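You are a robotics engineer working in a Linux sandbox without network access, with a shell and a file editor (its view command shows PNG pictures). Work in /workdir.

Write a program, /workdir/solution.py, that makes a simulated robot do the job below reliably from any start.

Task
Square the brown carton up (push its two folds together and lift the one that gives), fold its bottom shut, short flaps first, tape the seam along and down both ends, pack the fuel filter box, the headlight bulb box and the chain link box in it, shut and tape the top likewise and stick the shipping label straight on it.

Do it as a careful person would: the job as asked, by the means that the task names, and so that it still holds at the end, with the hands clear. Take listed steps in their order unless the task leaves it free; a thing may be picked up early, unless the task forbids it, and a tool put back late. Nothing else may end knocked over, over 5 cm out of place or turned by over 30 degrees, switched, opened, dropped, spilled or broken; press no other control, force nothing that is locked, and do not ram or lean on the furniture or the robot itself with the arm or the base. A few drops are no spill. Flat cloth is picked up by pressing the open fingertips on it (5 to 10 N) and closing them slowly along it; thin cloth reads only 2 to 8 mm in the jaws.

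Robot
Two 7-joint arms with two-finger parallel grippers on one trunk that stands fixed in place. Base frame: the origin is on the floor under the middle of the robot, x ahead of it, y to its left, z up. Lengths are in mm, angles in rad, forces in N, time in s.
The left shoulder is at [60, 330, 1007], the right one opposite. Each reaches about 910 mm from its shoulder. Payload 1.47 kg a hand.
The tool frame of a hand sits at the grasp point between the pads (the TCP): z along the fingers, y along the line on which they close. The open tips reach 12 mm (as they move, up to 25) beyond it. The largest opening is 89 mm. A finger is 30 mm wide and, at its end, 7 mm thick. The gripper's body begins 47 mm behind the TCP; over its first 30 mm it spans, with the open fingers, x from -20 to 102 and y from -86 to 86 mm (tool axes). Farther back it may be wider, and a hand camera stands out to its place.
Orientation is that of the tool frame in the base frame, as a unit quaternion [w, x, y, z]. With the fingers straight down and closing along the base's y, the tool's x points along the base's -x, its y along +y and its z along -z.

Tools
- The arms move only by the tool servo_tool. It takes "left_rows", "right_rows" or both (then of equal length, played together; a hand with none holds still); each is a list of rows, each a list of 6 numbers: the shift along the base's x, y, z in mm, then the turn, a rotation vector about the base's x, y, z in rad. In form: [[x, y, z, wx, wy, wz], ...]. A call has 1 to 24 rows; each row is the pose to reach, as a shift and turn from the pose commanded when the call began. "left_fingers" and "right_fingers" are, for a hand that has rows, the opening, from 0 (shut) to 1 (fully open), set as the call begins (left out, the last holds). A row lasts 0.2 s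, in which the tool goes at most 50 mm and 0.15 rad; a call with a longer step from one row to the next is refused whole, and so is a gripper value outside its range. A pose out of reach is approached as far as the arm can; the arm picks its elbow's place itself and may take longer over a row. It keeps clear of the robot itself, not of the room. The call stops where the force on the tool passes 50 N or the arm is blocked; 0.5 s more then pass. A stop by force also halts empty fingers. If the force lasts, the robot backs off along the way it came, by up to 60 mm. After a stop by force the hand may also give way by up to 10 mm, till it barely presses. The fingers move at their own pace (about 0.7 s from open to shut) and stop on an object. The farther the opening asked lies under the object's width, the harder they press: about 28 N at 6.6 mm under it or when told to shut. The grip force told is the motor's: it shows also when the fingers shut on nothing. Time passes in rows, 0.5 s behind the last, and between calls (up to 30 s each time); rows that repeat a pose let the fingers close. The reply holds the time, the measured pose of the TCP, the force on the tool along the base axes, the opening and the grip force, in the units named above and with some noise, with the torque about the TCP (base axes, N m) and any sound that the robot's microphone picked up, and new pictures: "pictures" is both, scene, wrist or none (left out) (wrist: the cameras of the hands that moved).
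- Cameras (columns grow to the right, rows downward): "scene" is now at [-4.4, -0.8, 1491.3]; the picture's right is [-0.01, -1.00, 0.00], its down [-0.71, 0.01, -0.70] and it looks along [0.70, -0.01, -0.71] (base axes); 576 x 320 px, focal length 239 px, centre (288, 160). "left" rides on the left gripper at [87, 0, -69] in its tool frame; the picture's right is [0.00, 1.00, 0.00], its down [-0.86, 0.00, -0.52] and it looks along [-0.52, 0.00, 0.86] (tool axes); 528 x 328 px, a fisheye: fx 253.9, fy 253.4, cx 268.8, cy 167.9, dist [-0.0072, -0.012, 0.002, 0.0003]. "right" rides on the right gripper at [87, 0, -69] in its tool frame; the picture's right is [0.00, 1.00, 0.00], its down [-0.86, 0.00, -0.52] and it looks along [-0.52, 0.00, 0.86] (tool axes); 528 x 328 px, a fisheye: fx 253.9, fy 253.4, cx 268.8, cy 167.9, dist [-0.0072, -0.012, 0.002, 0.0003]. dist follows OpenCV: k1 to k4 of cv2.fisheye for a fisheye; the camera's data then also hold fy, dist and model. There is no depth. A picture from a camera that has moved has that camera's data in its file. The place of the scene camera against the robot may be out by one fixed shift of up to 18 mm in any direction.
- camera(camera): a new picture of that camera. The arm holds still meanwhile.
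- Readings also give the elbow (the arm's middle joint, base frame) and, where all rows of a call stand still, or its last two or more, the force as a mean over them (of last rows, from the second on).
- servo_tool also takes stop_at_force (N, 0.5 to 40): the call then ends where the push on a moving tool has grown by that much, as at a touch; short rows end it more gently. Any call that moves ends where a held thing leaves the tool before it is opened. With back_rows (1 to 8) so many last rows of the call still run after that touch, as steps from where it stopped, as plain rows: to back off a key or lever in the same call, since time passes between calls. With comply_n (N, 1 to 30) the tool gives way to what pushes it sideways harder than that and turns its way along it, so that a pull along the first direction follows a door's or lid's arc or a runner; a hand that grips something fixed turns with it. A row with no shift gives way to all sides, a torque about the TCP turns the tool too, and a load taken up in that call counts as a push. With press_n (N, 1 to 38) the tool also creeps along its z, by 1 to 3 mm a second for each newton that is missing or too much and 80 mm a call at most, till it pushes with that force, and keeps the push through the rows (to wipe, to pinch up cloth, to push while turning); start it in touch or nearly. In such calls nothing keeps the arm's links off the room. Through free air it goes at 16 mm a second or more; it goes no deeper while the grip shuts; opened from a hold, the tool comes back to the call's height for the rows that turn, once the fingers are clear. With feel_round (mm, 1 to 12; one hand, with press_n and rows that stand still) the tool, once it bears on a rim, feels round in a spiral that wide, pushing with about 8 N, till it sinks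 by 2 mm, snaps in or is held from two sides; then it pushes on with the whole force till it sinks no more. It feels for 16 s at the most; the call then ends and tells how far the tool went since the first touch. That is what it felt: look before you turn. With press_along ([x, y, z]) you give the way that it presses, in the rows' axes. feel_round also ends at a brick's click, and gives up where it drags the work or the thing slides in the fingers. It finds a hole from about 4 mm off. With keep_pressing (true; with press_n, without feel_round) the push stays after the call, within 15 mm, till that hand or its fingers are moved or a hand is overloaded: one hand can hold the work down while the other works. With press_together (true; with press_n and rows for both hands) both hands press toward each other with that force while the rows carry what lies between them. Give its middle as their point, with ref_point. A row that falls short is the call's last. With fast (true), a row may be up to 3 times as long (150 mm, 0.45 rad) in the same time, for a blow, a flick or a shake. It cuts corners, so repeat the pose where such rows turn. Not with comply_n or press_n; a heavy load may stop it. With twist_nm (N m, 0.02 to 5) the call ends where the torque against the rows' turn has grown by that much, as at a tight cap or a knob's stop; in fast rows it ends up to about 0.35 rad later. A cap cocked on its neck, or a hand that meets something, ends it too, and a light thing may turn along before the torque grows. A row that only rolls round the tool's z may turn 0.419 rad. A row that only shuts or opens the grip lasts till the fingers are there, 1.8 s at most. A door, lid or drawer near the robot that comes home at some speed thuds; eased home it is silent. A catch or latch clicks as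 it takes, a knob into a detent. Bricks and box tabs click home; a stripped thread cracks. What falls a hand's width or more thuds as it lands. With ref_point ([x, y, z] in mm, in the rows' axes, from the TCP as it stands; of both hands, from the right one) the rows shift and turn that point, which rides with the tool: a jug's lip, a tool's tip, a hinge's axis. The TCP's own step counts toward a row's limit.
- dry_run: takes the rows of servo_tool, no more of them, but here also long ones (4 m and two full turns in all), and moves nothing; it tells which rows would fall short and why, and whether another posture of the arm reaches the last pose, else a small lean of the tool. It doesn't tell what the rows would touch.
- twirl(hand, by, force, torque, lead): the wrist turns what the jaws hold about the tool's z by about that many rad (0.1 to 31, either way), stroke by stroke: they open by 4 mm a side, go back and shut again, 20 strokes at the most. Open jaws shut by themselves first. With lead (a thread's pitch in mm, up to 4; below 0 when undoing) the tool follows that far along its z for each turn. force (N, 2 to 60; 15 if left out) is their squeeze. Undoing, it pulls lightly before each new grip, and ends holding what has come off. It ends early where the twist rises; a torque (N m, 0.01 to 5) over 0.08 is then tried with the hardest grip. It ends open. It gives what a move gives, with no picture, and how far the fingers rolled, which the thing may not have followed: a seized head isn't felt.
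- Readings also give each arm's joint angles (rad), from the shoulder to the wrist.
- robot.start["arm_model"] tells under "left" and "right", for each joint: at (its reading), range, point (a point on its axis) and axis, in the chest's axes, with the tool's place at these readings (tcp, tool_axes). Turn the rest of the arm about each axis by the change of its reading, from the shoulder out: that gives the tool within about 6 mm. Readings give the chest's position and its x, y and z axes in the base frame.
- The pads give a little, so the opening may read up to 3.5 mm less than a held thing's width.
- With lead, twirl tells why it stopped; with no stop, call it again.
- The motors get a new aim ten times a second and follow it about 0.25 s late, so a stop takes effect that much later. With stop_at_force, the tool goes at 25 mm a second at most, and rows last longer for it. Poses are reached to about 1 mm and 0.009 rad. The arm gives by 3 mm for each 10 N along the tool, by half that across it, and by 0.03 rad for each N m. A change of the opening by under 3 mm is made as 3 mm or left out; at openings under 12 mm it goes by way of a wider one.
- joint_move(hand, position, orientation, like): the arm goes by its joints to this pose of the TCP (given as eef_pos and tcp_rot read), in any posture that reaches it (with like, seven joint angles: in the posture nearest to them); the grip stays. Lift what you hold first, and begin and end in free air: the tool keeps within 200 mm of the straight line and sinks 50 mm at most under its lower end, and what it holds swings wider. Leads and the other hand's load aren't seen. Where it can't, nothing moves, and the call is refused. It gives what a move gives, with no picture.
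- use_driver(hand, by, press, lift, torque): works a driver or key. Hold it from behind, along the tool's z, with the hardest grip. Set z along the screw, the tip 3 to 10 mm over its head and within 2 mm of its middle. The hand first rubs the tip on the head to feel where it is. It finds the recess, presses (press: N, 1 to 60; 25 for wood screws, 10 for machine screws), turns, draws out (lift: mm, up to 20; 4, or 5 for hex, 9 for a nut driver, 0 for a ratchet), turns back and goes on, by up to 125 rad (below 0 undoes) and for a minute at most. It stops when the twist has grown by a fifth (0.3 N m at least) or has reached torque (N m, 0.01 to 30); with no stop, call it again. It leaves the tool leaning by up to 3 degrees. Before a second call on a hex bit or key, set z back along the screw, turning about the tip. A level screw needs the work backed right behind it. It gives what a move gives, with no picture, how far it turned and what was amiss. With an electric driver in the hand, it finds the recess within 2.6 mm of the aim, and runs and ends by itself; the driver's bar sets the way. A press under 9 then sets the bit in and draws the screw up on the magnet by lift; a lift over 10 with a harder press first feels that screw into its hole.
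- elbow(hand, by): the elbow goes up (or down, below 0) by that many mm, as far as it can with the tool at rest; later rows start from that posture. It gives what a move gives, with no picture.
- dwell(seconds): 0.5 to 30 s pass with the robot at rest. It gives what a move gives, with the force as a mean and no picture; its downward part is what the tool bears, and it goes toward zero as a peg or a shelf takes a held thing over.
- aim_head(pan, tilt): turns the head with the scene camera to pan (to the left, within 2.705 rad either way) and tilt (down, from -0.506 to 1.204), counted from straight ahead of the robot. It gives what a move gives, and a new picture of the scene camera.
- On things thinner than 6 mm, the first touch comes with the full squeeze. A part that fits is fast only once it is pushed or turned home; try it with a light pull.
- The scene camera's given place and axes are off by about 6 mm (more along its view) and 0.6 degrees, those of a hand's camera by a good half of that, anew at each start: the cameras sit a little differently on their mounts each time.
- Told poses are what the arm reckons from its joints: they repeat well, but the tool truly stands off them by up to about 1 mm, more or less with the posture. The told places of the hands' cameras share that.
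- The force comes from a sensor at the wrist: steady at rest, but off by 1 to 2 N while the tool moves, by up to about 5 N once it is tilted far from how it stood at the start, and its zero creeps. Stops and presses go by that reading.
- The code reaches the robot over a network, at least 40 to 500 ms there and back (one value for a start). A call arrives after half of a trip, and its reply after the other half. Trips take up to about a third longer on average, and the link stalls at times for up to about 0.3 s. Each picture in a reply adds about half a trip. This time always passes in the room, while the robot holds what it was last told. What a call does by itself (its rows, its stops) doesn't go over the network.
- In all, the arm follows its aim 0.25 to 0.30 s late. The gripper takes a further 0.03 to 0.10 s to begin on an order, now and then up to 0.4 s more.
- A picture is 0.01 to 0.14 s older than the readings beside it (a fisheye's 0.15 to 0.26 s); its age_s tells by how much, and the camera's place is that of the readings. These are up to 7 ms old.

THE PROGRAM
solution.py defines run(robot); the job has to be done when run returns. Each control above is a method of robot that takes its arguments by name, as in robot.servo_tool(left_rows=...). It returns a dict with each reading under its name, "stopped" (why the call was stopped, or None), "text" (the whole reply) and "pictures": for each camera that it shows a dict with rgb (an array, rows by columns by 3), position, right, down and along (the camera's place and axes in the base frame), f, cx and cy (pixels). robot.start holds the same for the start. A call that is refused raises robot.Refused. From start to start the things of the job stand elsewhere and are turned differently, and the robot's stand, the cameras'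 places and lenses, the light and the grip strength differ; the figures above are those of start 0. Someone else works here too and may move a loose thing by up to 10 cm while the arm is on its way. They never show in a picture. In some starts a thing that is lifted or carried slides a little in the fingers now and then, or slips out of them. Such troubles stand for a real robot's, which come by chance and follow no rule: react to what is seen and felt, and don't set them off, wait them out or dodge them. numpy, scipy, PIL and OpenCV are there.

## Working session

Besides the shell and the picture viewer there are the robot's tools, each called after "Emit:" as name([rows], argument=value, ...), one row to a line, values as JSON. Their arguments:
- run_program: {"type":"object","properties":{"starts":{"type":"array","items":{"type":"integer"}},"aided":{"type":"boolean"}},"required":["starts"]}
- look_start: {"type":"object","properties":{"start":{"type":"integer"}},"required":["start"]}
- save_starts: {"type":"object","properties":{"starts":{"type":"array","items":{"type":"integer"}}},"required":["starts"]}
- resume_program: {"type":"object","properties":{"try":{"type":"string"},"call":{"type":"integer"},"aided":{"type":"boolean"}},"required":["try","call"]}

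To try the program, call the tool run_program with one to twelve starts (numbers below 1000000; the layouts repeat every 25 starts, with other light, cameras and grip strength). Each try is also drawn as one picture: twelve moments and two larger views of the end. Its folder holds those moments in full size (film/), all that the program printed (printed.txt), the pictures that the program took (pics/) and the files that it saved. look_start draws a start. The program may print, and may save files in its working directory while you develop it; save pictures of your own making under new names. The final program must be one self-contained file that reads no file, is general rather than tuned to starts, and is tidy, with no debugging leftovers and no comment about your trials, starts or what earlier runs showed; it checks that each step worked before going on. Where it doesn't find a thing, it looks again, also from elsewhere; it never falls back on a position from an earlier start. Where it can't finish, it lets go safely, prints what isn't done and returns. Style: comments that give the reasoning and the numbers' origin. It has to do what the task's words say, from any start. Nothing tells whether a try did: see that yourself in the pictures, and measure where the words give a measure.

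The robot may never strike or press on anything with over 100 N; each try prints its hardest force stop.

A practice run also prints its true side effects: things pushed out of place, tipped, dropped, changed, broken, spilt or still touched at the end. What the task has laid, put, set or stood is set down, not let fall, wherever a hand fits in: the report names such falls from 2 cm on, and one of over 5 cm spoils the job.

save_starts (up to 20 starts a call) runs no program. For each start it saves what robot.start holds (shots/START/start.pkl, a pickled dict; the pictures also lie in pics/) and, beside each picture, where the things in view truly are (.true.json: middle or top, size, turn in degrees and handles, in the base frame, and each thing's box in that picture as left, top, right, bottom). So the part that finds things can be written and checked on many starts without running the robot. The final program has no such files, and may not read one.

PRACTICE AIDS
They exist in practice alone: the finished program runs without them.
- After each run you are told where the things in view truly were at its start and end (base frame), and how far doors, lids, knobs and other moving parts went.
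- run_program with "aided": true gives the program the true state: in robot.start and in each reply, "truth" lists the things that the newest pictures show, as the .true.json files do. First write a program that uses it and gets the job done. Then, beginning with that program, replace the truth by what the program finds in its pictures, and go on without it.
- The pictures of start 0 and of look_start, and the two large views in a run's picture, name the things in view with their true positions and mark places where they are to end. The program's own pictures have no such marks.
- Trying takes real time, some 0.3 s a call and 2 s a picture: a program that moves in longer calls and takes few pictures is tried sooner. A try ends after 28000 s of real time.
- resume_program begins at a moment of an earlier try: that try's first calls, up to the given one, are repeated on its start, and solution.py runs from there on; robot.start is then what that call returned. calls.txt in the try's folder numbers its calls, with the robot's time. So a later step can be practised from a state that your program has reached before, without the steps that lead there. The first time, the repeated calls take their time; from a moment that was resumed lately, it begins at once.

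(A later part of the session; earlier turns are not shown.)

```bash
cd /workdir && cat prog/e_job.py
```

```text
# ---------------------------------------------------------------- the job

FLAT, GUN, LABEL = 'flat carton', 'tape gun', 'label'

# From where the table is searched: each hand's own half first, then the rest of what it can see.
STATIONS = {LEFT: [V(610, 110, TABLE), V(560, -100, TABLE), V(680, 300, TABLE)],
            RIGHT: [V(610, -380, TABLE), V(580, -620, TABLE), V(560, -120, TABLE)]}


def together(stages):
    return {hand: [stage[hand] for stage in stages] for hand in stages[0]}


class Job(Arms):
    def __init__(self, robot):
        super().__init__(robot)
        self.places = {}            # the loose things on the table, as last seen
        self.carton = None          # once it is squared
        self.height = 0             # of the carton's top
        self.near_edge = self.left_edge = None
        self.bench = None           # where the carton is worked on
        self.lid_held = False

    # ------------------------------------------------------------ finding things and room

    def over(self):
        """A height of the TCP at which the fingers, and a box in them, pass over everything."""
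        return TABLE + max(self.height, LABEL_HEIGHT) + 75

    def survey(self):
        for hand, names in ((LEFT, [*BOXES, LABEL]), (RIGHT, [FLAT, GUN])):
            station = STATIONS[hand][0]
            self.unwind(hand, view_pose(hand, station, 480))
            pic = self.picture(hand)
            if hand == LEFT:
                self.near_edge, self.left_edge = table_edges(pic, station)
            for name in names:
                place = spot(pic, name, station, 330)
                if place:
                    self.places[name] = place
        for hand, names in ((LEFT, [*BOXES, LABEL]), (RIGHT, [FLAT, GUN])):
            self.rest(OTHER[hand])
            for name in names:
                self.locate(name)

    def locate(self, name):
        """Looks closely where a thing was last seen, and searches the table if it isn't there."""
        hand, distance = (RIGHT, 370) if name in (FLAT, GUN) else (LEFT, 320)
        place = self.places.get(name)
        for station in [None, *STATIONS[hand]]:
            if station is not None:
                place = spot(self.look(hand, station, 480, self.over()), name, station, 330)
            if place:
                place = spot(self.look(hand, place.p, distance, self.over()), name, place.p, 120)
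            if place:
                self.places[name] = place
                return place
        raise Setback(f'the {name} is nowhere to be seen')

    def measure(self, hand, model, target, distance, least, what):
        """Looks at the carton, which has to fit the model, and notes its place."""
        pic = self.look(hand, target, distance, self.over())
        for reach, spread in ((25, 8), (125, 40)):
            score, place = match(pic, model, self.carton, reach, spread)
            if score > least:
                self.carton = place
                return pic
        raise Setback(f'the carton is not seen {what}')

    def blocks(self, names):
        return [block for name in names if name in self.places for block in blocks_of(name, self.places[name])]

    def others(self, name):
        """All that stands about one thing."""
        blocks = self.blocks(set(self.places) - {name})
        if self.carton:
            blocks.append(Block(self.carton, HALF_W + BOARD, HALF_L + BOARD, self.height))
        return blocks

    def find_room(self, wish, points, stages, feet):
        """The place nearest to wish for some work, and the points that it needs free there.

        For the work at wish, points are what the carton sweeps, stages the hands' poses, and feet the points that
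        have to be over the table. Label and gun must be clear; a box can be moved, which counts as 50 mm of way.
        """
        points = np.vstack([points] + [hand_points(pose, 25) for stage in stages for pose in stage.values()])
        fixed, boxes = self.blocks([LABEL, GUN]), self.blocks(BOXES)
        least, best = math.inf, None
        for shift in sorted((V(x, y, 0) for x, y in itertools.product(range(-250, 251, 10), repeat=2)), key=norm):
            if norm(shift) >= least:
                break
            if min(foot[0] for foot in feet) + shift[0] < self.near_edge:
                continue
            if not all(in_reach(hand, moved(pose, shift)) for stage in stages for hand, pose in stage.items()):
                continue
            free = clearance(points + shift, fixed)
            cost = norm(shift) + 8 * max(15 - free, 0) + 50 * sum(clearance(points + shift, [box]) < 10 for box in boxes)
            if free > 6 and cost < least:
                least, best = cost, shift
        return None if best is None else (Place(wish.p + best, wish.yaw), points + best)

    def clear_away(self, points):
        """Parks the boxes that stand among the points; tells whether there were any."""
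        names = [name for name in BOXES if clearance(points, self.blocks([name])) < 10]
        for name in sorted(names, key=lambda name: -self.places[name].p[1]):
            self.park(name, points)
        return bool(names)

    # ------------------------------------------------------------ picking and setting down

    def close_in(self, hand, name, grasp, hover):
        """Hovers over a thing until it is seen where it was expected: someone may have moved it meanwhile."""
        model, least = MODELS[name]
        for _ in range(4):
            expected = self.places[name]
            self.travel({hand: moved(grasp(), hover * UP)}, self.over(), {hand: OPEN})
            score, place = match(self.picture(hand), model, expected, 14, 6)
            if score > least - .05:
                self.places[name] = place
                if norm(place.p - expected.p) < 8:
                    return
            else:
                self.locate(name)
        raise Setback(f'the {name} is not where it was seen')

    def box_grip(self, name, ways):
        """Of the ways (turn, tilt, grip) to hold a box, the one with the most room: (pose, opening, way), or None."""
        box, place, blocks = BOXES[name], self.places[name], self.others(name)
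        best, most = None, -math.inf
        for (turn, tilt, grip), play, cant in itertools.product(ways, (24, 14), (0, -12, 12)):
            pose = box_grasp(box, Place(place.p, place.yaw + turn), tilt, grip, cant=cant)
            opening = (box.length if turn % 180 else box.width) + play
            twist = abs(wrap(place.yaw + turn - heading(place.p - SHOULDER[LEFT])))
            free = clearance(hand_points(pose, opening), blocks)
            merit = min(free, 15) + play / 2 - twist / 20 - tilt / 10 - abs(cant)
            if opening <= OPEN and twist < 125 and free > 3 and in_reach(LEFT, moved(pose, 80 * UP)) and merit > most:
                best, most = (pose, opening, (turn, tilt, grip)), merit
        return best

    def pick_box(self, name, ways):
        def plan():
            found = self.box_grip(name, ways)
            if not found:
                raise Setback(f'the fingers have no room at the {name}')
            return found
        self.rest(RIGHT)
        self.close_in(LEFT, name, lambda: plan()[0], 80)
        pose, opening, way = plan()
        self.move(LEFT, moved(pose, 80 * UP), gap=opening)
        if self.move(LEFT, pose, touch=5):
            raise Setback(f'the fingers met something above the {name}')
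        self.take(LEFT, name, BOXES[name].length if way[0] % 180 else BOXES[name].width)
        return way

    def take(self, hand, name, width):
        """Shuts the jaws and lifts; their gap has to be the thing's width, less what the pads give."""
        self.grip(hand, 0)
        if abs(self.gap(hand) + 1.5 - width) > 4:
            self.grip(hand, min(width + 20, OPEN))
            raise Setback(f'the jaws missed the {name}')
        self.holding[hand] = self.aim[hand]
        self.shift(hand, 80 * UP, step=15)

    def set_down(self, hand, pose, play):
        """Lowers the held thing till it is borne, and opens the jaws by play. It may have slid down in them."""
        self.wait()
        self.move(hand, moved(pose, 10 * UP), touch=4) or self.move(hand, moved(pose, -8 * UP), step=2, touch=3)
        if self.pose(hand)[0][2] - pose[0][2] > 18:
            raise Setback('something is in the way of setting down')
        self.holding[hand] = None
        self.grip(hand, min(self.gap(hand) + play, OPEN))

    def park(self, name, keep_free):
        """Moves a box to an open spot on the left of the table, lengthwise to the arm."""
        box, blocks = BOXES[name], self.others(name)

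        def merit(place):
            room = min(clearance(footprint(place, box.length / 2, box.width / 2), blocks),
                       clearance(keep_free, blocks_of(name, place)))
            return min(room, 70) - norm(place.p - V(500, 250, TABLE)) / 20
        spots = [Place(V(x, y, TABLE), 0) for x in np.arange(self.near_edge + 65, 690, 20)
                 for y in np.arange(60, self.left_edge - 50, 20)]
        target = max(spots, key=merit)
        turn, tilt, grip = self.pick_box(name, list(itertools.product((0, 90, 180, 270), (0, 20, 40), (0, -15))))
        pose = box_grasp(box, Place(target.p, -(turn % 180)), tilt, grip)
        self.travel({LEFT: moved(pose, 30 * UP)}, self.over(), step=30)
        self.set_down(LEFT, pose, 20)
        self.places[name] = target
        self.shift(LEFT, 60 * UP)

    # ------------------------------------------------------------ squaring up

    def room_to_square(self, flat):
        stages = [squaring_poses(flat, angle, squeeze) for angle, squeeze in ((0, -22), (25, 0), (45, 0), (65, 0), (85, 0))]
        stages.append(clamp_poses(flat.at(0, STOP - SLIDE - HALF_L, LYING), flat.yaw, 0, 130))
        feet = [flat.at(-30, y) for y in (-FOLD - 25, FOLD + 25)]
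        return self.find_room(flat, footprint(flat, RIM, FOLD + 5), stages, feet)

    def room_to_swing(self, flat, end, angle):
        places = [swung(flat, end, angle * part) for part in (0, .5, 1)]
        stages = [{RIGHT: swing_pose(place, end, np.sign(angle), 15)} for place in places]
        return self.find_room(flat, np.vstack([footprint(place, RIM + 5, FOLD + 5) for place in places]), stages,
                              [place.p - 90 * X for place in places])

    def plan_flat(self, flat):
        """Room to square the flat carton as it is turned, or else to turn it further: (room, end to push, angle)."""
        room = abs(flat.yaw) < 33 and self.room_to_square(flat)
        if room:
            return room, 0, 0
        angle = np.clip(-flat.yaw, -30, 30)
        for end in (-1, 1):
            room = self.room_to_swing(flat, end, angle)
            if room and abs(angle) > 5:
                return room, end, angle
        raise Setback('there is no room to open the carton')

    def lay_out(self):
        """Slides and turns the flat carton till its bottom faces the robot and both hands get at its folds."""
        for _ in range(20):
            self.rest(LEFT)
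            flat = self.locate(FLAT)
            (target, needed), end, angle = self.plan_flat(flat)
            half_way = Place((flat.p + target.p) / 2, flat.yaw)
            if self.clear_away(np.vstack([needed, footprint(half_way, RIM, FOLD)])):
                continue
            if norm(target.p - flat.p) > 5:
                # Fingers grip card better than the table does, but it lags by about a seventh of the way.
                self.travel({RIGHT: moved(drag_pose(flat), 12 * UP)}, self.over())
                self.bear(RIGHT, drag_pose(flat), 7)
                self.shift(RIGHT, 1.15 * (target.p - flat.p), step=8)
            elif angle:
                sense = np.sign(angle)
                start = swing_pose(flat, end, sense, 15)
                self.travel({RIGHT: moved(start, 20 * UP)}, self.over(), {RIGHT: 0})
                self.move(RIGHT, start, *(swing_pose(swung(flat, end, a), end, sense) for a in np.linspace(0, angle, 5)), step=8)
            else:
                return flat
            self.shift(RIGHT, 40 * UP, step=15)
        raise Setback('the flat carton does not follow the fingers')

    def square(self):
        flat = self.lay_out()
        start = squaring_poses(flat, 0, -36)
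        self.travel({hand: moved(pose, 20 * UP) for hand, pose in start.items()}, self.over(), {LEFT: 0, RIGHT: 0})
        level = {}      # the creases are met to a millimetre only if each hand has felt the table
        for hand in HANDS:
            self.shift(hand, -36 * UP, step=2, touch=2)
            level[hand] = hand_points(self.pose(hand), 0)[:, 2].min() - TABLE
            if abs(level[hand]) > 3:
                raise Setback('a finger did not come down beside the carton')

        def poses(angle, squeeze):
            return {hand: moved(pose, level[hand] * UP) for hand, pose in squaring_poses(flat, angle, squeeze).items()}
        self.path(together([poses(0, -36), poses(0, -18)]), step=6)
        self.grip(RIGHT, 25)
        idle = self.force(RIGHT)
        # The arms give way: 22 mm of squeeze make the 15 to 20 N under which the fold starts to rise.
        self.path(together([poses(0, 22)]), step=4)
        self.path(together([poses(angle, 22) for angle in (5, 8, 12, 18, 25)]), step=3)
        if norm(self.force(RIGHT) - idle) < 4:
            raise Setback('the fold did not give')
        self.path(together([poses(a, np.interp(a, [25, 60], [22, 5])) for a in range(30, 86, 5)]), step=8)
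        self.shift(LEFT, flat.at(0, 110, 170) - flat.p)
        # Creases spring back by some 48 degrees, so the walls are bent to 135, which is as far as they go.
        self.move(RIGHT, *(poses(a, 4)[RIGHT] for a in range(95, 136, 10)), step=8)
        self.wait(2)
        self.move(RIGHT, *(poses(a, 4)[RIGHT] for a in (125, 115, 105, 95, 90)), step=8)
        self.shift(RIGHT, flat.at(0, -10, 40) - flat.p, step=8)
        self.carton, self.height = flat.shifted(y=STOP - SLIDE - HALF_L), 2 * LYING
        self.measure_tube()
        del self.places[FLAT]

    def measure_tube(self):
        self.rest(LEFT)
        self.measure(RIGHT, TUBE_MODEL, self.carton.at(z=self.height), 300, .62, 'squared up')

    # ------------------------------------------------------------ turning the carton

    def find_bench(self):
        """Where the carton can be turned, folded, packed and taped; at best midway in both arms' ranges."""
        wish = Place(V(500, -180, TABLE), 0)
        stages = [clamp_poses(wish.at(z=LID + HIGH_GRIP), 0, LEAST_LEAN, 130),
                  {LEFT: slot_pose(wish, 'headlight bulb box', 100)}, {LEFT: far_flap_pose(wish.raised(RIM), 0, 15)}]
        swept = np.vstack([footprint(wish.shifted(-20), 110, HALF_L + 10), footprint(wish, 35, 165)])   # by carton and gun
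        room = self.find_room(wish, swept, stages, [wish.at(-84)])
        if not room:
            raise Setback('there is no room to stand the carton')
        return room

    def quarter_turn(self, before, after, grip=0):
        """Tips the carton's near side up and sets it on the bench. Its middle goes from one height to the other.

        The fingers end grip mm above the middle. The right hand leans back at first and forward at last, as evenly
        as the things under its camera allow.
        """
        def poses(place, height, lean, half):
            return clamp_poses(place.at(*height * UP + Ry(lean - last) @ UP * grip), place.yaw, lean, half)
        wide, tight = 130, 100          # 8 mm of squeeze a side make 10 N
        high = 200                      # the corners swing 147 mm wide
        for last in range(40, LEAST_LEAN - 1, -5):
            if clearance(hand_points(poses(self.bench, after, last, wide)[RIGHT], 0), self.blocks(self.places)) > 12:
                break
        first = last - 90
        ready = poses(self.carton, before, first, wide)
        if norm(self.aim[LEFT][0] - ready[LEFT][0]) > 60:
            self.travel(poses(self.carton, before + 60, -20, wide + 10), TABLE + self.height + 50, {LEFT: 0, RIGHT: 0})
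        self.path(together([poses(self.carton, before, -20, wide), ready]), step=25)
        idle = self.force(LEFT)
        self.path(together([poses(self.carton, before, first, tight)]), step=5)
        self.path(together([poses(self.carton, high, first, tight)]
                           + [poses(self.bench, high, lean, tight) for lean in range(first, last + 1, 15)]
                           + [poses(self.bench, after + 12, last, tight)]), step=18, turn=.1)
        held = norm(self.force(LEFT) - idle) > 4
        self.path(together([poses(self.bench, after, last, tight)]), step=3)
        self.path(together([poses(self.bench, after, last, wide)]), step=6)
        self.carton = self.bench
        if not held:
            raise Setback('the carton was not between the hands')

    def stand_up(self):
        self.bench, needed = self.find_bench()
        if self.clear_away(needed):
            self.measure_tube()
        self.quarter_turn(LYING, RIM)
        self.height = 2 * RIM

    def turn_over(self):
        self.quarter_turn(RIM, LYING)
        self.quarter_turn(LYING, LID, HIGH_GRIP)
        self.height = LID + RIM

    # ------------------------------------------------------------ folding

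    def measure_rim(self, height):
        self.rest(LEFT)
        return self.measure(RIGHT, rim_model(height), self.carton.at(z=height + RIM), 230, .3, 'standing open')

    def fold(self, height):
        """Folds the upper four flaps of the carton, whose middle is so high; the left hand then holds them.

        A flap takes 4 N and the carton weighs 1 N, so every push is balanced by the other hand or comes from above.
        Flaps spring half way back, so each is held until the next one covers it.
        """
        self.measure_rim(height)
        middle, yaw = self.carton.raised(height), self.carton.yaw

        def left_short(angle):      # the fingertips' end face rolls over the flap from its upper edge to its lower one
            upper = angle < 32
            point = on_flap(middle, -Y, angle, np.interp(angle, [32, 90], [68, 56]) - (0 if upper else 30))
            return put(point, ori(yaw - 90, 58), (15 if upper else -15, 0, TIP))

        def right_short(angle):     # one finger folds this flap, and the other comes down on the left one
            return pressing(on_flap(middle, Y, angle, HALF_L - OPEN / 2, -12), yaw, 10, OPEN, 1)
        self.travel({LEFT: left_short(-12), RIGHT: right_short(-12)}, self.over(), {LEFT: 0, RIGHT: OPEN})
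        idle = self.force(RIGHT)[2]
        self.path({LEFT: [left_short(a) for a in (0, 15, 30, 45, 60, 75, 90, 90, 90, 90)],
                   RIGHT: [right_short(a) for a in (0, 15, 30, 42, 48, 52, 56, 70, 82, 95)]}, step=6)
        if self.force(RIGHT)[2] - idle < 1.5:
            raise Setback('the short flaps are not under the fingers')

        # The far flap is pressed on its edge and drawn in by friction; from 45 degrees on it keeps the short ones down.
        self.shift(LEFT, middle.at(0, 40, 110) - middle.p)
        self.move(LEFT, far_flap_pose(middle, 0, 30), far_flap_pose(middle, 0, 8))
        depths = {0: 12, 10: 12, 22: 10, 30: 8, 38: 6, 45: 5, 60: 4, 75: 4, 90: 8}
        self.move(LEFT, *(far_flap_pose(middle, a, -depth) for a, depth in depths.items() if a <= 45), step=4)
        self.shift(RIGHT, 110 * UP, step=15)
        self.move(LEFT, *(far_flap_pose(middle, a, -depth) for a, depth in depths.items() if a > 45), step=6)
        far = pressing(middle.at(28, -5, LID), yaw + 90, 50)
        self.travel({RIGHT: moved(far, 15 * UP)}, self.over() - 30, {RIGHT: 0})
        if abs(self.bear(RIGHT, far, 15)) > 7:
            raise Setback('the far flap is not down')

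        # One left finger folds the near flap, and the other comes down on the far one.
        def near(angle):
            return pressing(on_flap(middle, X, angle, HALF_W - 24, 70), yaw - 90, 45, 48, 1)
        self.travel({LEFT: near(-12)}, self.over() - 20, {LEFT: 48})
        idle = self.force(LEFT)[2]
        self.move(LEFT, *(near(a) for a in range(0, 91, 15)), step=6)
        self.hold_lid(near(90), idle)
        self.shift(RIGHT, middle.at(0, -60, 60) - middle.p)
        self.height = height + LID

    def hold_lid(self, pose, idle=None):
        if abs(self.bear(LEFT, pose, 15, idle)) > 5:
            raise Setback('the flaps are not shut')
        self.lid_held = True

    # ------------------------------------------------------------ taping

    def pick_gun(self):
        self.close_in(RIGHT, GUN, lambda: gun_grasp(self.places[GUN]), 130)
        pose = gun_grasp(self.places[GUN])
        self.move(RIGHT, moved(pose, 60 * UP), gap=60)
        if self.move(RIGHT, pose, touch=6) and self.pose(RIGHT)[0][2] > pose[0][2] + 4:
            raise Setback('the fingers met something above the tape gun')
        self.take(RIGHT, GUN, 23)

    def put_back(self, hand):
        """Returns the held thing to where it was taken from."""
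        pose = self.holding[hand]
        self.travel({hand: moved(pose, 40 * UP)}, max(self.over(), self.aim[hand][0][2]), step=30, turn=.1)
        self.set_down(hand, pose, 35 if hand == RIGHT else 12)
        self.shift(hand, 80 * UP)

    def tape(self, height):
        self.measure(RIGHT, lid_model(height, 20), self.carton.at(0, -90, height + LID), 260, .4, 'shut')
        middle, yaw = self.carton.raised(height), self.carton.yaw
        self.pick_gun()
        self.travel({RIGHT: gun_pose(middle.at(0, -260, 110), yaw, 70)}, middle.p[2] + 290, step=30, turn=.1)

        # What the gun's own weight does to the force and to the arm, at both ends of its range of pitch.
        idle, sag = {}, {}
        for pitch, roller in ((40, middle.at(0, -330, 110)), (100, middle.at(0, -150, -4))):
            self.move(RIGHT, gun_pose(roller, yaw, pitch), step=30, turn=.1)
            self.wait()
            idle[pitch], sag[pitch] = self.force(RIGHT), self.pose(RIGHT)[0] - self.aim[RIGHT][0]
        error = np.zeros(3)         # of the carton's and the roller's places, as felt so far

        def roll_to(point, normal, pitch):
            """Tape sticks only where the roller presses, but over 5 N twist the gun in the jaws: keep to 4 N."""
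            part = (pitch - 40) / 60
            across = cosd(pitch) * UP - sind(pitch) * Y
            give = .4 * normal + 1.0 * (normal @ across) * across      # mm per N; across the handle the wrist bends too
            for _ in range(6):
                roller = middle.at(*point + error - 4 * give) - part * sag[100] - (1 - part) * sag[40]
                self.move(RIGHT, gun_pose(roller, yaw, pitch), step=4, turn=.06)
                push = (self.force(RIGHT) - part * idle[100] - (1 - part) * idle[40]) @ Rz(yaw) @ normal
                error[:] += np.clip(.7 * (push - 4) * (give @ normal), -3, 3) * normal
                if 2.5 < push < 8:
                    return
            raise Setback('the roller lost the carton')

        for point, normal, pitch in tape_stroke():
            roll_to(point, normal, pitch)
            if point[1] == -30:
                # The tape holds the flaps now. The left hand makes way, but has to keep the carton from tipping.
                aside = pressing(middle.at(-55, 10, LID), yaw - 45, 65)
                lifted = moved(self.aim[LEFT], middle.at(0, 10, 35) - middle.p)
                self.move(LEFT, lifted, moved(lifted, middle.at(-70) - middle.p), step=15)
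                self.move(LEFT, moved(aside, 15 * UP), gap=0)
                self.hold_lid(aside)
        for pitch in (46, 52, 56):  # raising the handle brings the blade to the tape
            self.move(RIGHT, gun_pose(middle.at(*point + error - 4 * normal) - sag[40], yaw, pitch), turn=.05)
            if 'snap' in self.heard:
                break
        self.move(RIGHT, gun_pose(middle.at(0, 140, 20), yaw, 55), gun_pose(middle.at(0, 140, 110), yaw, 60), step=12)
        self.move(RIGHT, gun_pose(middle.at(0, -260, 110), yaw, 70), step=30)
        self.put_back(RIGHT)
        self.shift(LEFT, 50 * UP, step=15)
        self.lid_held = False
        self.rest(LEFT)
        self.check_tape(height)

    def check_tape(self, height):
        self.measure(RIGHT, lid_model(height), self.carton.at(z=height + LID), 260, .3, 'shut')

    # ------------------------------------------------------------ packing

    def pack(self, name):
        slot = SLOTS[name]
        self.measure_rim(LID)
        ways = [(turn, slot.tilt, slot.grip) for turn in (0, 180)]
        if not self.box_grip(name, ways):
            self.park(name, footprint(self.carton, HALF_W, HALF_L))
        self.pick_box(name, ways)
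        above = [slot_pose(self.carton, name, z - slot.floor) for z in (205, 190, 145, 100)]
        self.travel({LEFT: above[0]}, self.over(), step=30)
        if self.move(LEFT, *above[1:], touch=4):
            raise Setback(f'the {name} met the carton')
        self.set_down(LEFT, slot_pose(self.carton, name), 9)
        del self.places[name]
        self.move(LEFT, *above[::-1], step=15)

    # ------------------------------------------------------------ labelling

    def label_way(self):
        """The (skew, roll) of the pinch that keeps the level hand and its wrist farthest from the carton."""
        label, blocks = self.places[LABEL], self.others(LABEL)

        def merit(way):
            poses = [label_grasp(label, LABEL_HEIGHT, 75, *way, back) for back in (0, 35)]
            hand = clearance(np.vstack([hand_points(pose, 24) for pose in poses]), blocks)
            wrist = clearance(V(*(wrist_place(LEFT, pose) for pose in poses)), blocks) - 65
            return min(hand, wrist, 25) - abs(way[0]) / 4 - abs(label.yaw + way[0]) / 10 + (way[1] > 0)
        return max(itertools.product(range(-40, 41, 10), (90, -90)), key=merit)

    def stick_label(self):
        self.rest(RIGHT)
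        label = self.locate(LABEL)
        label = self.places[LABEL] = Place(label.p, wrap(label.yaw, 180))
        way = self.label_way()
        self.unwind(LEFT, label_grasp(label, LABEL_HEIGHT + 160, 75, *way, 35))
        self.move(LEFT, label_grasp(label, LABEL_HEIGHT - 6, 75, *way, 35), gap=24, step=20)
        self.move(LEFT, label_grasp(label, LABEL_HEIGHT - 2, 75, *way), step=8)
        self.grip(LEFT, 0)
        self.shift(LEFT, 40 * UP, step=4)
        self.shift(LEFT, 120 * UP, step=20)

        # The label's far end droops and lands first. Its near end sticks to the lower finger, so the right hand
        # pins it to the carton while the left one slides off.
        target, top = Place(self.carton.p, self.carton.yaw - 90), 2 * LID
        self.move(LEFT, label_grasp(target, top + 130, 70, *way), step=25, turn=.1)
        self.move(LEFT, label_grasp(target, top + 60, 70, *way), step=20)

        def pat(y, above=0):
            return pressing(self.carton.at(0, y, top + above), self.carton.yaw + 90, 35, 30)
        self.travel({RIGHT: pat(-110, 40)}, self.over(), {RIGHT: 30})
        self.move(LEFT, label_grasp(target, top + 14, 70, *way), step=6)
        self.move(RIGHT, pat(-30, 25))
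        self.move(RIGHT, pat(-30, -7), step=8)
        self.move(LEFT, label_grasp(target, top + 18, 70, *way), gap=13)
        self.move(LEFT, label_grasp(target.shifted(-36), top + 18, 70, *way), step=6)
        self.move(LEFT, label_grasp(target.shifted(-110), top + 120, 70, *way))
        self.move(RIGHT, pat(-30, 8), *(pat(y, above) for y in (5, 45) for above in (8, -6, 8)), pat(0, 60), step=15)

    # ------------------------------------------------------------ the whole

    def let_go(self):
        """Frees the hands without dropping or dragging anything."""
        for hand in (RIGHT, LEFT):
            self.aim[hand] = self.pose(hand)
            self.shift(hand, max(self.over() - self.aim[hand][0][2], 30) * UP, step=15)
            if self.holding[hand] and self.gap(hand) > 10:
                self.put_back(hand)
            self.holding[hand] = None
            self.rest(hand)
        self.lid_held = False

    def steps(self):
        return [('find the things', self.survey),
                ('square the carton up', self.square),
                ('stand it bottom up', self.stand_up),
                ('fold the bottom shut', lambda: self.fold(RIM)),
                ('tape the bottom', lambda: self.tape(RIM)),
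                ('turn the carton over', self.turn_over),
                *((f'pack the {name}', lambda name=name: self.pack(name)) for name in BOXES),
                ('fold the top shut', lambda: self.fold(LID)),
                ('tape the top', lambda: self.tape(LID)),
                ('stick the label on', self.stick_label)]


def run(robot):
    job = Job(robot)
    steps = job.steps()
    for number, (name, step) in enumerate(steps):
        for _ in range(3):
            try:
                step()
                break
            except (Setback, robot.Refused) as why:
                print(f'Could not {name}: {why}')
                job.let_go()
        else:
            print('Not done: ' + '; '.join(name for name, _ in steps[number:]))
            return
    print('The carton is packed, taped and labelled.')
```

```bash
cd /workdir && cat prog/z_dev.py tools/build.py tools/last.sh tools/q.py tools/sub.py tools/t7.py tools/emu.py tools/vis.py
```

```text
# ================================================================ DEV HARNESS
import pickle, base64, sys, traceback, time, zlib
np.set_printoptions(precision=1, suppress=True, linewidth=250)
_log = open('log.txt', 'w')
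def log(*a): print(*a, file=_log, flush=True)
def _f(v, n=0): return ','.join('%.*f' % (n, x) for x in v)
class Spy:
    def __init__(s, robot, n): s.r = robot; s.start = robot.start; s.Refused = robot.Refused; s.n = n; s.last = dict(robot.start); s.job = None; s.recs = []
    def __getattr__(s, name):
        def f(**kw):
            fr = sys._getframe(1); chain = []
            while fr:
                if fr.f_code.co_name not in ('call', 'path', 'move', 'shift', '<lambda>', 'run', '<module>') and fr.f_code.co_filename == __file__: chain.append('%s:%d' % (fr.f_code.co_name, fr.f_lineno))
                fr = fr.f_back
            chain += ['dev:0']
            try: rep = getattr(s.r, name)(**kw)
            finally: s.n += 1
            s.last.update(rep); d = s.last
            T = {t['name'].replace('brown carton ', ''): t for t in rep.get('truth') or []}
            o = ' '.join('%s%.0f' % (''.join(w[0] for w in n.split()), t['now']) for n, t in sorted(T.items()) if abs(t.get('now', 0)) > 1.5 and n not in ('back wall', 'right wall'))
            c = T.get('brown carton')
            if c: o += ' C %s y%.0f t%.0f' % (_f(c['centre']), c['yaw'], c['tilt'])
            hands = [h for h in HANDS if h + '_rows' in kw or kw.get('hand') == h or kw.get('camera') == h]
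            txt = ''
            for h in HANDS:
                F = V(*d[h + '_force'])
                if h in hands: txt += ' %s[%s|F %s|g%.0f]' % (h[0].upper(), _f(d[h + '_eef_pos']), _f(F, 1), d[h + '_finger_gap'])
                elif norm(F) > 4: txt += ' %s[F %s]' % (h[0], _f(F))
                q = V(*d[h + '_joint angles'])
                if h in hands and (abs(q[[0, 2, 4, 6]]).max() > 2.95 or q[5] < -1.55 or q[3] > 2.75): txt += ' !q ' + _f(q, 1)
                if h + '_rows' in kw and not rep['stopped']:
                    e = norm(V(*d[h + '_eef_pos']) - s.job.aim[h][0] - kw[h + '_rows'][-1][:3])
                    if e > 6 + norm(F): txt += ' !short %.0f q %s' % (e, _f(q, 1))
            st = rep.get('stopped')
            if o == getattr(s, 'o', None): o = ''
            else: s.o = o
            dull = chain[0].split(':')[0] in ('wait', 'picture', 'travel', 'unwind') and '!' not in txt and not st and not rep.get('heard') and all(norm(d[h + '_force']) < 6 for h in hands)
            who = [c for c in chain if c.split(':')[0] not in ('wait', 'picture', 'travel', 'look', 'grip', 'rest')][0]
            log('.' if dull else '', s.n, who, chain[0][:4] if chain[0] != who else '', txt, o, 'heard ' + str(rep['heard']) if rep.get('heard') else '', ('touch' if 'as was asked' in st else '!STOP ' + st[:150]) if st else '')
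            s.recs.append((s.n, chain, {k: v for k, v in d.items() if k not in ('pictures', 'truth', 'arm_model')}, T))
            if name == 'camera': pickle.dump((rep['pictures'][kw['camera']], T, s.recs[-1][2], dict(s.job.mount)), open('p%03d.pkl' % s.n, 'wb'))
            s.T = T
            return rep
        return f
_match = match
def match(pic, model, guess, reach, spread):
    score, place = _match(pic, model, guess, reach, spread)
    name = next((n for n, m in MODELS.items() if m[0] is model), 'carton')
    log('.' if reach > 300 else '', '# match', name, '%.2f' % score, _f(place.p[:2], 1), '%.1f' % place.yaw, 'moved', _f((place.p - guess.p)[:2], 1))
    return score, place
def snap(job, hand, p, R):
    job.travel({hand: (p, R)}, job.over()); job.picture(hand)
def run(robot):
    state = pickle.loads(zlib.decompress(base64.b64decode(DEV['state']))) if DEV.get('state') else None
    spy = Spy(robot, state['n'] if state else 0); job = spy.job = Job(spy)
    def unpack(v):
        if isinstance(v, dict): return {k: unpack(x) for k, x in v.items()}
        return Place(v[1], v[2]) if isinstance(v, tuple) and len(v) == 3 and isinstance(v[0], str) and v[0] == 'Place' else v
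    def pack(v):
        if isinstance(v, dict): return {k: pack(x) for k, x in v.items()}
        return ('Place', v.p, v.yaw) if isinstance(v, Place) else v
    if state: job.__dict__.update(unpack(state['job'])); job.first_pics = {h: [0] * 9 for h in HANDS}
    try:
        for i, (name, step) in enumerate(job.steps()):
            if i < DEV['first']: continue
            pickle.dump({'n': spy.n, 'job': pack({k: v for k, v in job.__dict__.items() if k not in ('robot', 'readings', 'first_pics')})}, open('state%d.pkl' % i, 'wb'))
            if i > DEV['last']: log('== END before', i, 'call', spy.n); break
            log('== STEP', i, name, 'call', spy.n, '%.0fs' % spy.last['clock'])
            for attempt in range(DEV['tries']):
                try: step(); break
                except (Setback, robot.Refused) as why:
                    log('!! SETBACK', name, why); print('SETBACK', name, str(why)[:100])
                    spy.camera(camera='scene')
                    if DEV['tries'] > 1: job.let_go()
            else: return
        if DEV.get('after'): exec(DEV['after'], globals(), {'job': job, 'spy': spy})
    except Exception:
        log(traceback.format_exc()); print('EXC', traceback.format_exc()[-300:])
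    finally:
        pickle.dump(spy.recs, open('recs.pkl', 'wb'))
"""build.py final | build.py FIRST LAST [RUN] [tries=N] [after=CODE]"""
import sys, glob, pickle, base64, zlib
src='\n'.join(open(f).read() for f in sorted(glob.glob('/workdir/prog/[a-y]_*.py')))
open('/workdir/tmp/prog.py','w').write(src)
a=[x for x in sys.argv[1:] if '=' not in x]; kw=dict(x.split('=',1) for x in sys.argv[1:] if '=' in x)
if not a: sys.exit()
if a[0]!='final':
    dev={'first':int(a[0]),'last':int(a[1]),'tries':int(kw.get('tries',1)),'after':kw.get('after')}
    if len(a)>2:
        d=glob.glob('/workdir/runs/%s*'%a[2])[0]; raw=open(d+'/state%s.pkl'%a[0],'rb').read()
        dev['state']=base64.b64encode(zlib.compress(raw)).decode(); print('resume try',d.split('/')[-1],'call',pickle.loads(raw)['n'])
    src+=open('/workdir/prog/z_dev.py').read().replace('__file__','run.__code__.co_filename')+'\nDEV = %r\n'%dev
open('/workdir/solution.py','w').write(src); compile(src,'s','exec')
#!/bin/bash
# usage: last.sh FROMSTEP [npics cols scale]   (env R=run prefix)
d=$(ls -d /workdir/runs/${R}* | sort -V | tail -1); echo $d; sed -n "/== STEP ${1:-[0-9]*} /,\$p" $d/log.txt | grep -v '^\.'; tail -1 $d/calls.txt
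[ -n "$2" ] && python3 /workdir/tools/mont.py /workdir/tmp/m.png ${3:-2} ${4:-1} $(ls $d/pics/*.png | sort -V | tail -$2)
date +%T
import pickle,sys,glob,numpy as np
np.set_printoptions(precision=1,suppress=True,linewidth=200)
d=sorted(glob.glob('/workdir/runs/%s*'%sys.argv[1]))[-1]
for n,ch,r,T in pickle.load(open(d+'/recs.pkl','rb')):
    if int(sys.argv[2])<=n<=int(sys.argv[3]):
        print(n,ch[:1],np.array(r['left_joint angles']),np.array(r['right_joint angles']))
        if str(n) in sys.argv[4:]: print(r['text']); print([k for k in r if not k.startswith(('left','right'))])
P='/workdir/prog/'
A,B,C,D,J,Z=[P+n for n in ('a_base.py','b_vision.py','c_arms.py','d_poses.py','e_job.py','z_dev.py')]
def sub(f,a,b,n=1):
    s=open(f).read(); assert s.count(a)==n,(f,a,s.count(a)); open(f,'w').write(s.replace(a,b))
def between(f,a,b,new):
    """replace from the start of a up to (not including) b"""
    s=open(f).read(); assert s.count(a)==1,(a,s.count(a)); i=s.index(a); j=s.index(b,i); open(f,'w').write(s[:i]+new+s[j:])
"""whole job on the kinematic stand-in"""
import emu, re, sys
from emu import *
from t4 import tplaces
np.set_printoptions(precision=1,suppress=True,linewidth=200)
src=open('/workdir/tmp/prog.py').read()
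src=re.sub(r"raise Setback\((?!'there is no room|f'the fingers have no)","IGN(",src).replace('error[:] +=','error[:] += 0 *').replace('if 2.5 < push < 8','if 1')
G={'IGN':lambda *a:None,'__name__':'x'}; exec(src,G)
E=pickle.load(open('/workdir/tmp/edges.pkl','rb'))
class EJ(G['Job']):
    def picture(s,h): return None
    def park(s,name,k): print('P:'+name[:4],end=' '); super().park(name,k)
    def locate(s,name):
        hand,d=(RIGHT,370) if name in (FLAT,GUN) else (LEFT,320)
        s.look(hand,s.places[name].p,d,s.over()); return s.places[name]
    def measure(s,hand,model,target,d,*a): s.look(hand,target,d,s.over())
    def close_in(s,hand,name,grasp,hover): s.travel({hand:moved(grasp(),hover*UP)},s.over())
    def bear(s,hand,pose,*a): s.move(hand,pose); return 0
    def check_tape(s,*a): pass
    def check_label(s,*a): pass
    def check_hold(s,*a): pass
    def check_packed(s,*a): pass
    def lay_out(s):
        for i in range(20):
            flat=s.places[FLAT]; (t,needed),end,angle=s.plan_flat(flat)
            if s.clear_away(needed): continue
            if norm(t.p-flat.p)>5: s.places[FLAT]=t
            elif angle: s.places[FLAT]=G['swung'](flat,end,angle)
            else: s.rest(LEFT); s.locate(FLAT); return flat
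    def shift(s,hand,by,**k): return super().shift(hand,by*(20/36 if k.get('touch') else 1),**k)
    def call(s,c,**k):
        n=len(s.robot.trace); r=super().call(c,**k); fr=sys._getframe(1)
        while fr.f_code.co_name in ('path','move','shift','travel','look','grip','bear'): fr=fr.f_back
        who='%s:%d'%(fr.f_code.co_name,fr.f_lineno); blocks=s.others('')
        for q,err in s.robot.trace[n:]:
            pts={}
            if err>5 and not who.startswith('rest'): s.note(who,'ERR',-err,' '.join('%s%s'%(h[0],q[h]) for h in HANDS if h+'_rows' in k))
            for h in HANDS:
                p,R,P,A=K[h].fk(q[h]); z=R[:,2]
                pts[h]=np.vstack([np.linspace(P[3],P[5],8),P[5]+A[5]*15,P[5]-A[5]*15,np.linspace(p-247*z,p-175*z,3)])
                if h+'_rows' not in k: continue
                m=np.minimum(q[h]-K[h].rng[:,0],K[h].rng[:,1]-q[h])
                if m.min()<.3 and not who.startswith('rest'): s.note(who,h[0]+'J%d'%(m.argmin()+1),m.min())
                c=min(clearance(pts[h],blocks),pts[h][:,2].min()-800)-45
                if c<12 and not who.startswith(('set_down','pack','rest')): s.note(who,h[0]+'link',c)
            c=norm(pts[LEFT][:,None]-pts[RIGHT][None],axis=2).min()-90
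            if c<15: s.note(who,'arms',c)
        return r
    def note(s,who,what,v,extra=''):
        if v<s.notes.get((who,what),(99,))[0]: s.notes[who,what]=v,extra
def sim(n,last=99,skip=()):
    q={h:K[h].ik(*REST[h],ELBOW_UP,pull=0)[0] for h in HANDS}
    j=EJ(Emu(q)); j.places={k:G['Place'](*v) for k,v in tplaces(n).items()}; j.near_edge,j.left_edge=E[n]; out=[]
    for i,(name,step) in enumerate(j.steps()):
        if not i or i>last or i in skip: continue
        j.notes={}
        try: step()
        except G['Setback'] as e: out.append('%d !!%s'%(i,e)); break
        out+=['%d:%s %s %.2g %s'%(i,*k,*v) for k,v in j.notes.items()]
    return out,j
def plan(n):
    o,j=sim(n,5,(3,4)); print(n,j.bench.p[:2],'; '.join(o)) if j.bench else print(n,o)
if __name__=='__main__':
    for n in map(int,sys.argv[1:]) if sys.argv[1:] else range(25): print(n,'; '.join(sim(n)[0]))
import sys; sys.path[:0]=['/workdir/tools','/workdir/tmp','/workdir/src']
from base0 import Kin, ARM, logR, rv, R2q, q2R
from prog import *
import pickle
np.set_printoptions(precision=1,suppress=True,linewidth=200)
K={h:Kin(ARM[h],V(0,0,1007)) for h in HANDS}
PAR=dict(pull=0.0,w=np.ones(7),q0=V(0,-.3,0,1.9,0,1.4,0),mask=np.ones(7))
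def step(h,q,p,R):
    k=K[h]; W=np.diag(1/PAR['w'])
    for it in range(12):
        p1,R1,P,A=k.fk(q); e=np.r_[(p-p1)/300,logR(R@R1.T)]
        if it and norm(e)<1e-3: break
        J=np.vstack([np.cross(A,p1-P).T/300,A.T]); Ji=W@J.T@np.linalg.inv(J@W@J.T+1e-3*np.eye(6))
        dq=Ji@e
        lim=((q<=k.rng[:,0]+.051)&(dq<0))|((q>=k.rng[:,1]-.051)&(dq>0))
        if lim.any(): J[:,lim]=0; dq=J.T@np.linalg.solve(J@J.T+1e-3*np.eye(6),e)
        if it==0: dq+=PAR['pull']*(np.eye(7)-Ji@J)@((PAR['q0']-q)*PAR['mask'])
        q=np.clip(q+dq*min(1,.3/(abs(dq).max()+1e-9)),k.rng[:,0]+.05,k.rng[:,1]-.05)
    return q,norm(e)*300
class Emu:
    class Refused(Exception): pass
    def __init__(s,q,cmd=None):
        s.q={h:V(*q[h]) for h in HANDS}; s.cmd=dict(cmd) if cmd else {h:K[h].fk(s.q[h])[:2] for h in HANDS}; s.trace=[]; s.ends=[]; s.gap={h:89 for h in HANDS}; s.start=s.rep()
    def rep(s):
        d={'stopped':None,'text':''}
        for h in HANDS: d.update({h+'_eef_pos':s.cmd[h][0],h+'_tcp_rot':R2q(s.cmd[h][1]),h+'_force':np.zeros(3),h+'_finger_gap':s.gap[h],h+'_joint angles':s.q[h]})
        return d
    def dwell(s,**k): return s.rep()
    def joint_move(s,hand,position,orientation,like):
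        s.cmd[hand]=V(*position),q2R(orientation); s.q[hand]=K[hand].ik(*s.cmd[hand],like,pull=0)[0]; return s.rep()
    def servo_tool(s,**kw):
        c0=dict(s.cmd); hs=[h for h in HANDS if h+'_rows' in kw]
        for i in range(len(kw[hs[0]+'_rows'])):
            err=0
            for h in hs:
                r=kw[h+'_rows'][i]; s.cmd[h]=c0[h][0]+r[:3],rv(r[3:])@c0[h][1]; s.q[h],e=step(h,s.q[h],*s.cmd[h]); err=max(err,e)
            s.trace.append((dict(s.q),err))
        s.ends.append(dict(s.q)); return s.rep()
def unpack(v):
    if isinstance(v, dict): return {k: unpack(x) for k, x in v.items()}
    return Place(v[1], v[2]) if isinstance(v, tuple) and len(v) == 3 and isinstance(v[0], str) else v
if __name__=='__main__':
    st=pickle.load(open('/workdir/runs/040_start2/state2.pkl','rb')); recs={n:r for n,c,r,T in pickle.load(open('/workdir/runs/040_start2/recs.pkl','rb'))}
    for pull in (0,.005,.02,.05):
        PAR['pull']=pull
        J=unpack(st['job']); e=Emu({h:recs[56][h+'_joint angles'] for h in HANDS},J['aim']); j=Job(e); j.__dict__.update(J)
        try: j.stand_up()
        except Setback: pass
        print(pull)
        for i in (0,1,3,4): print(' ',e.ends[i][LEFT],e.ends[i][RIGHT])
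import pickle, numpy as np, cv2, glob, sys
from PIL import Image
sys.path.insert(0,'/workdir/src')
from base0 import *
def lastrun(): return sorted(glob.glob('/workdir/runs/*'))[-1]
def ld(n, run=None): return pickle.load(open(f'{run or lastrun()}/{n}.pkl','rb'))
def proj(pic,P):
    d=np.asarray(P,float)-pic['position']; x=d@pic['right'];y=d@pic['down'];z=d@pic['along']
    if 'dist' not in pic: return np.stack([pic['cx']+pic['f']*x/z,pic['cy']+pic['f']*y/z],-1)
    r=np.hypot(x,y)+1e-9;t=np.arctan2(r,z);k=pic['dist'];td=t*(1+k[0]*t**2+k[1]*t**4+k[2]*t**6+k[3]*t**8)
    return np.stack([pic['cx']+pic['f']*td*x/r,pic['cy']+pic['fy']*td*y/r],-1)
def ortho(pic,o,u,v,ur,vr,s,grid=0):
    """image: columns along u, rows along -v"""
    a=np.arange(ur[0],ur[1],1/s);b=np.arange(vr[1],vr[0],-1/s)
    P=np.asarray(o,float)+a[None,:,None]*np.asarray(u,float)+b[:,None,None]*np.asarray(v,float)
    m=proj(pic,P).astype(np.float32)
    im=cv2.remap(pic['rgb'],m[...,0]-.5,m[...,1]-.5,cv2.INTER_CUBIC)
    if grid:
        for x in range(int(np.ceil(ur[0]/grid))*grid,ur[1],grid):
            cv2.putText(im,str(x),(int((x-ur[0])*s)-8,12),0,0.4,(0,255,255))
            for y in range(int(np.ceil(vr[0]/grid))*grid,vr[1],grid): cv2.circle(im,(int((x-ur[0])*s),int((vr[1]-y)*s)),1,(0,255,255),-1)
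        for y in range(int(np.ceil(vr[0]/grid))*grid,vr[1],grid): cv2.putText(im,str(y),(2,int((vr[1]-y)*s)+4),0,0.4,(0,255,255))
    return im
def save(im,n='m'): Image.fromarray(im).save(f'/workdir/tmp/{n}.png')
```

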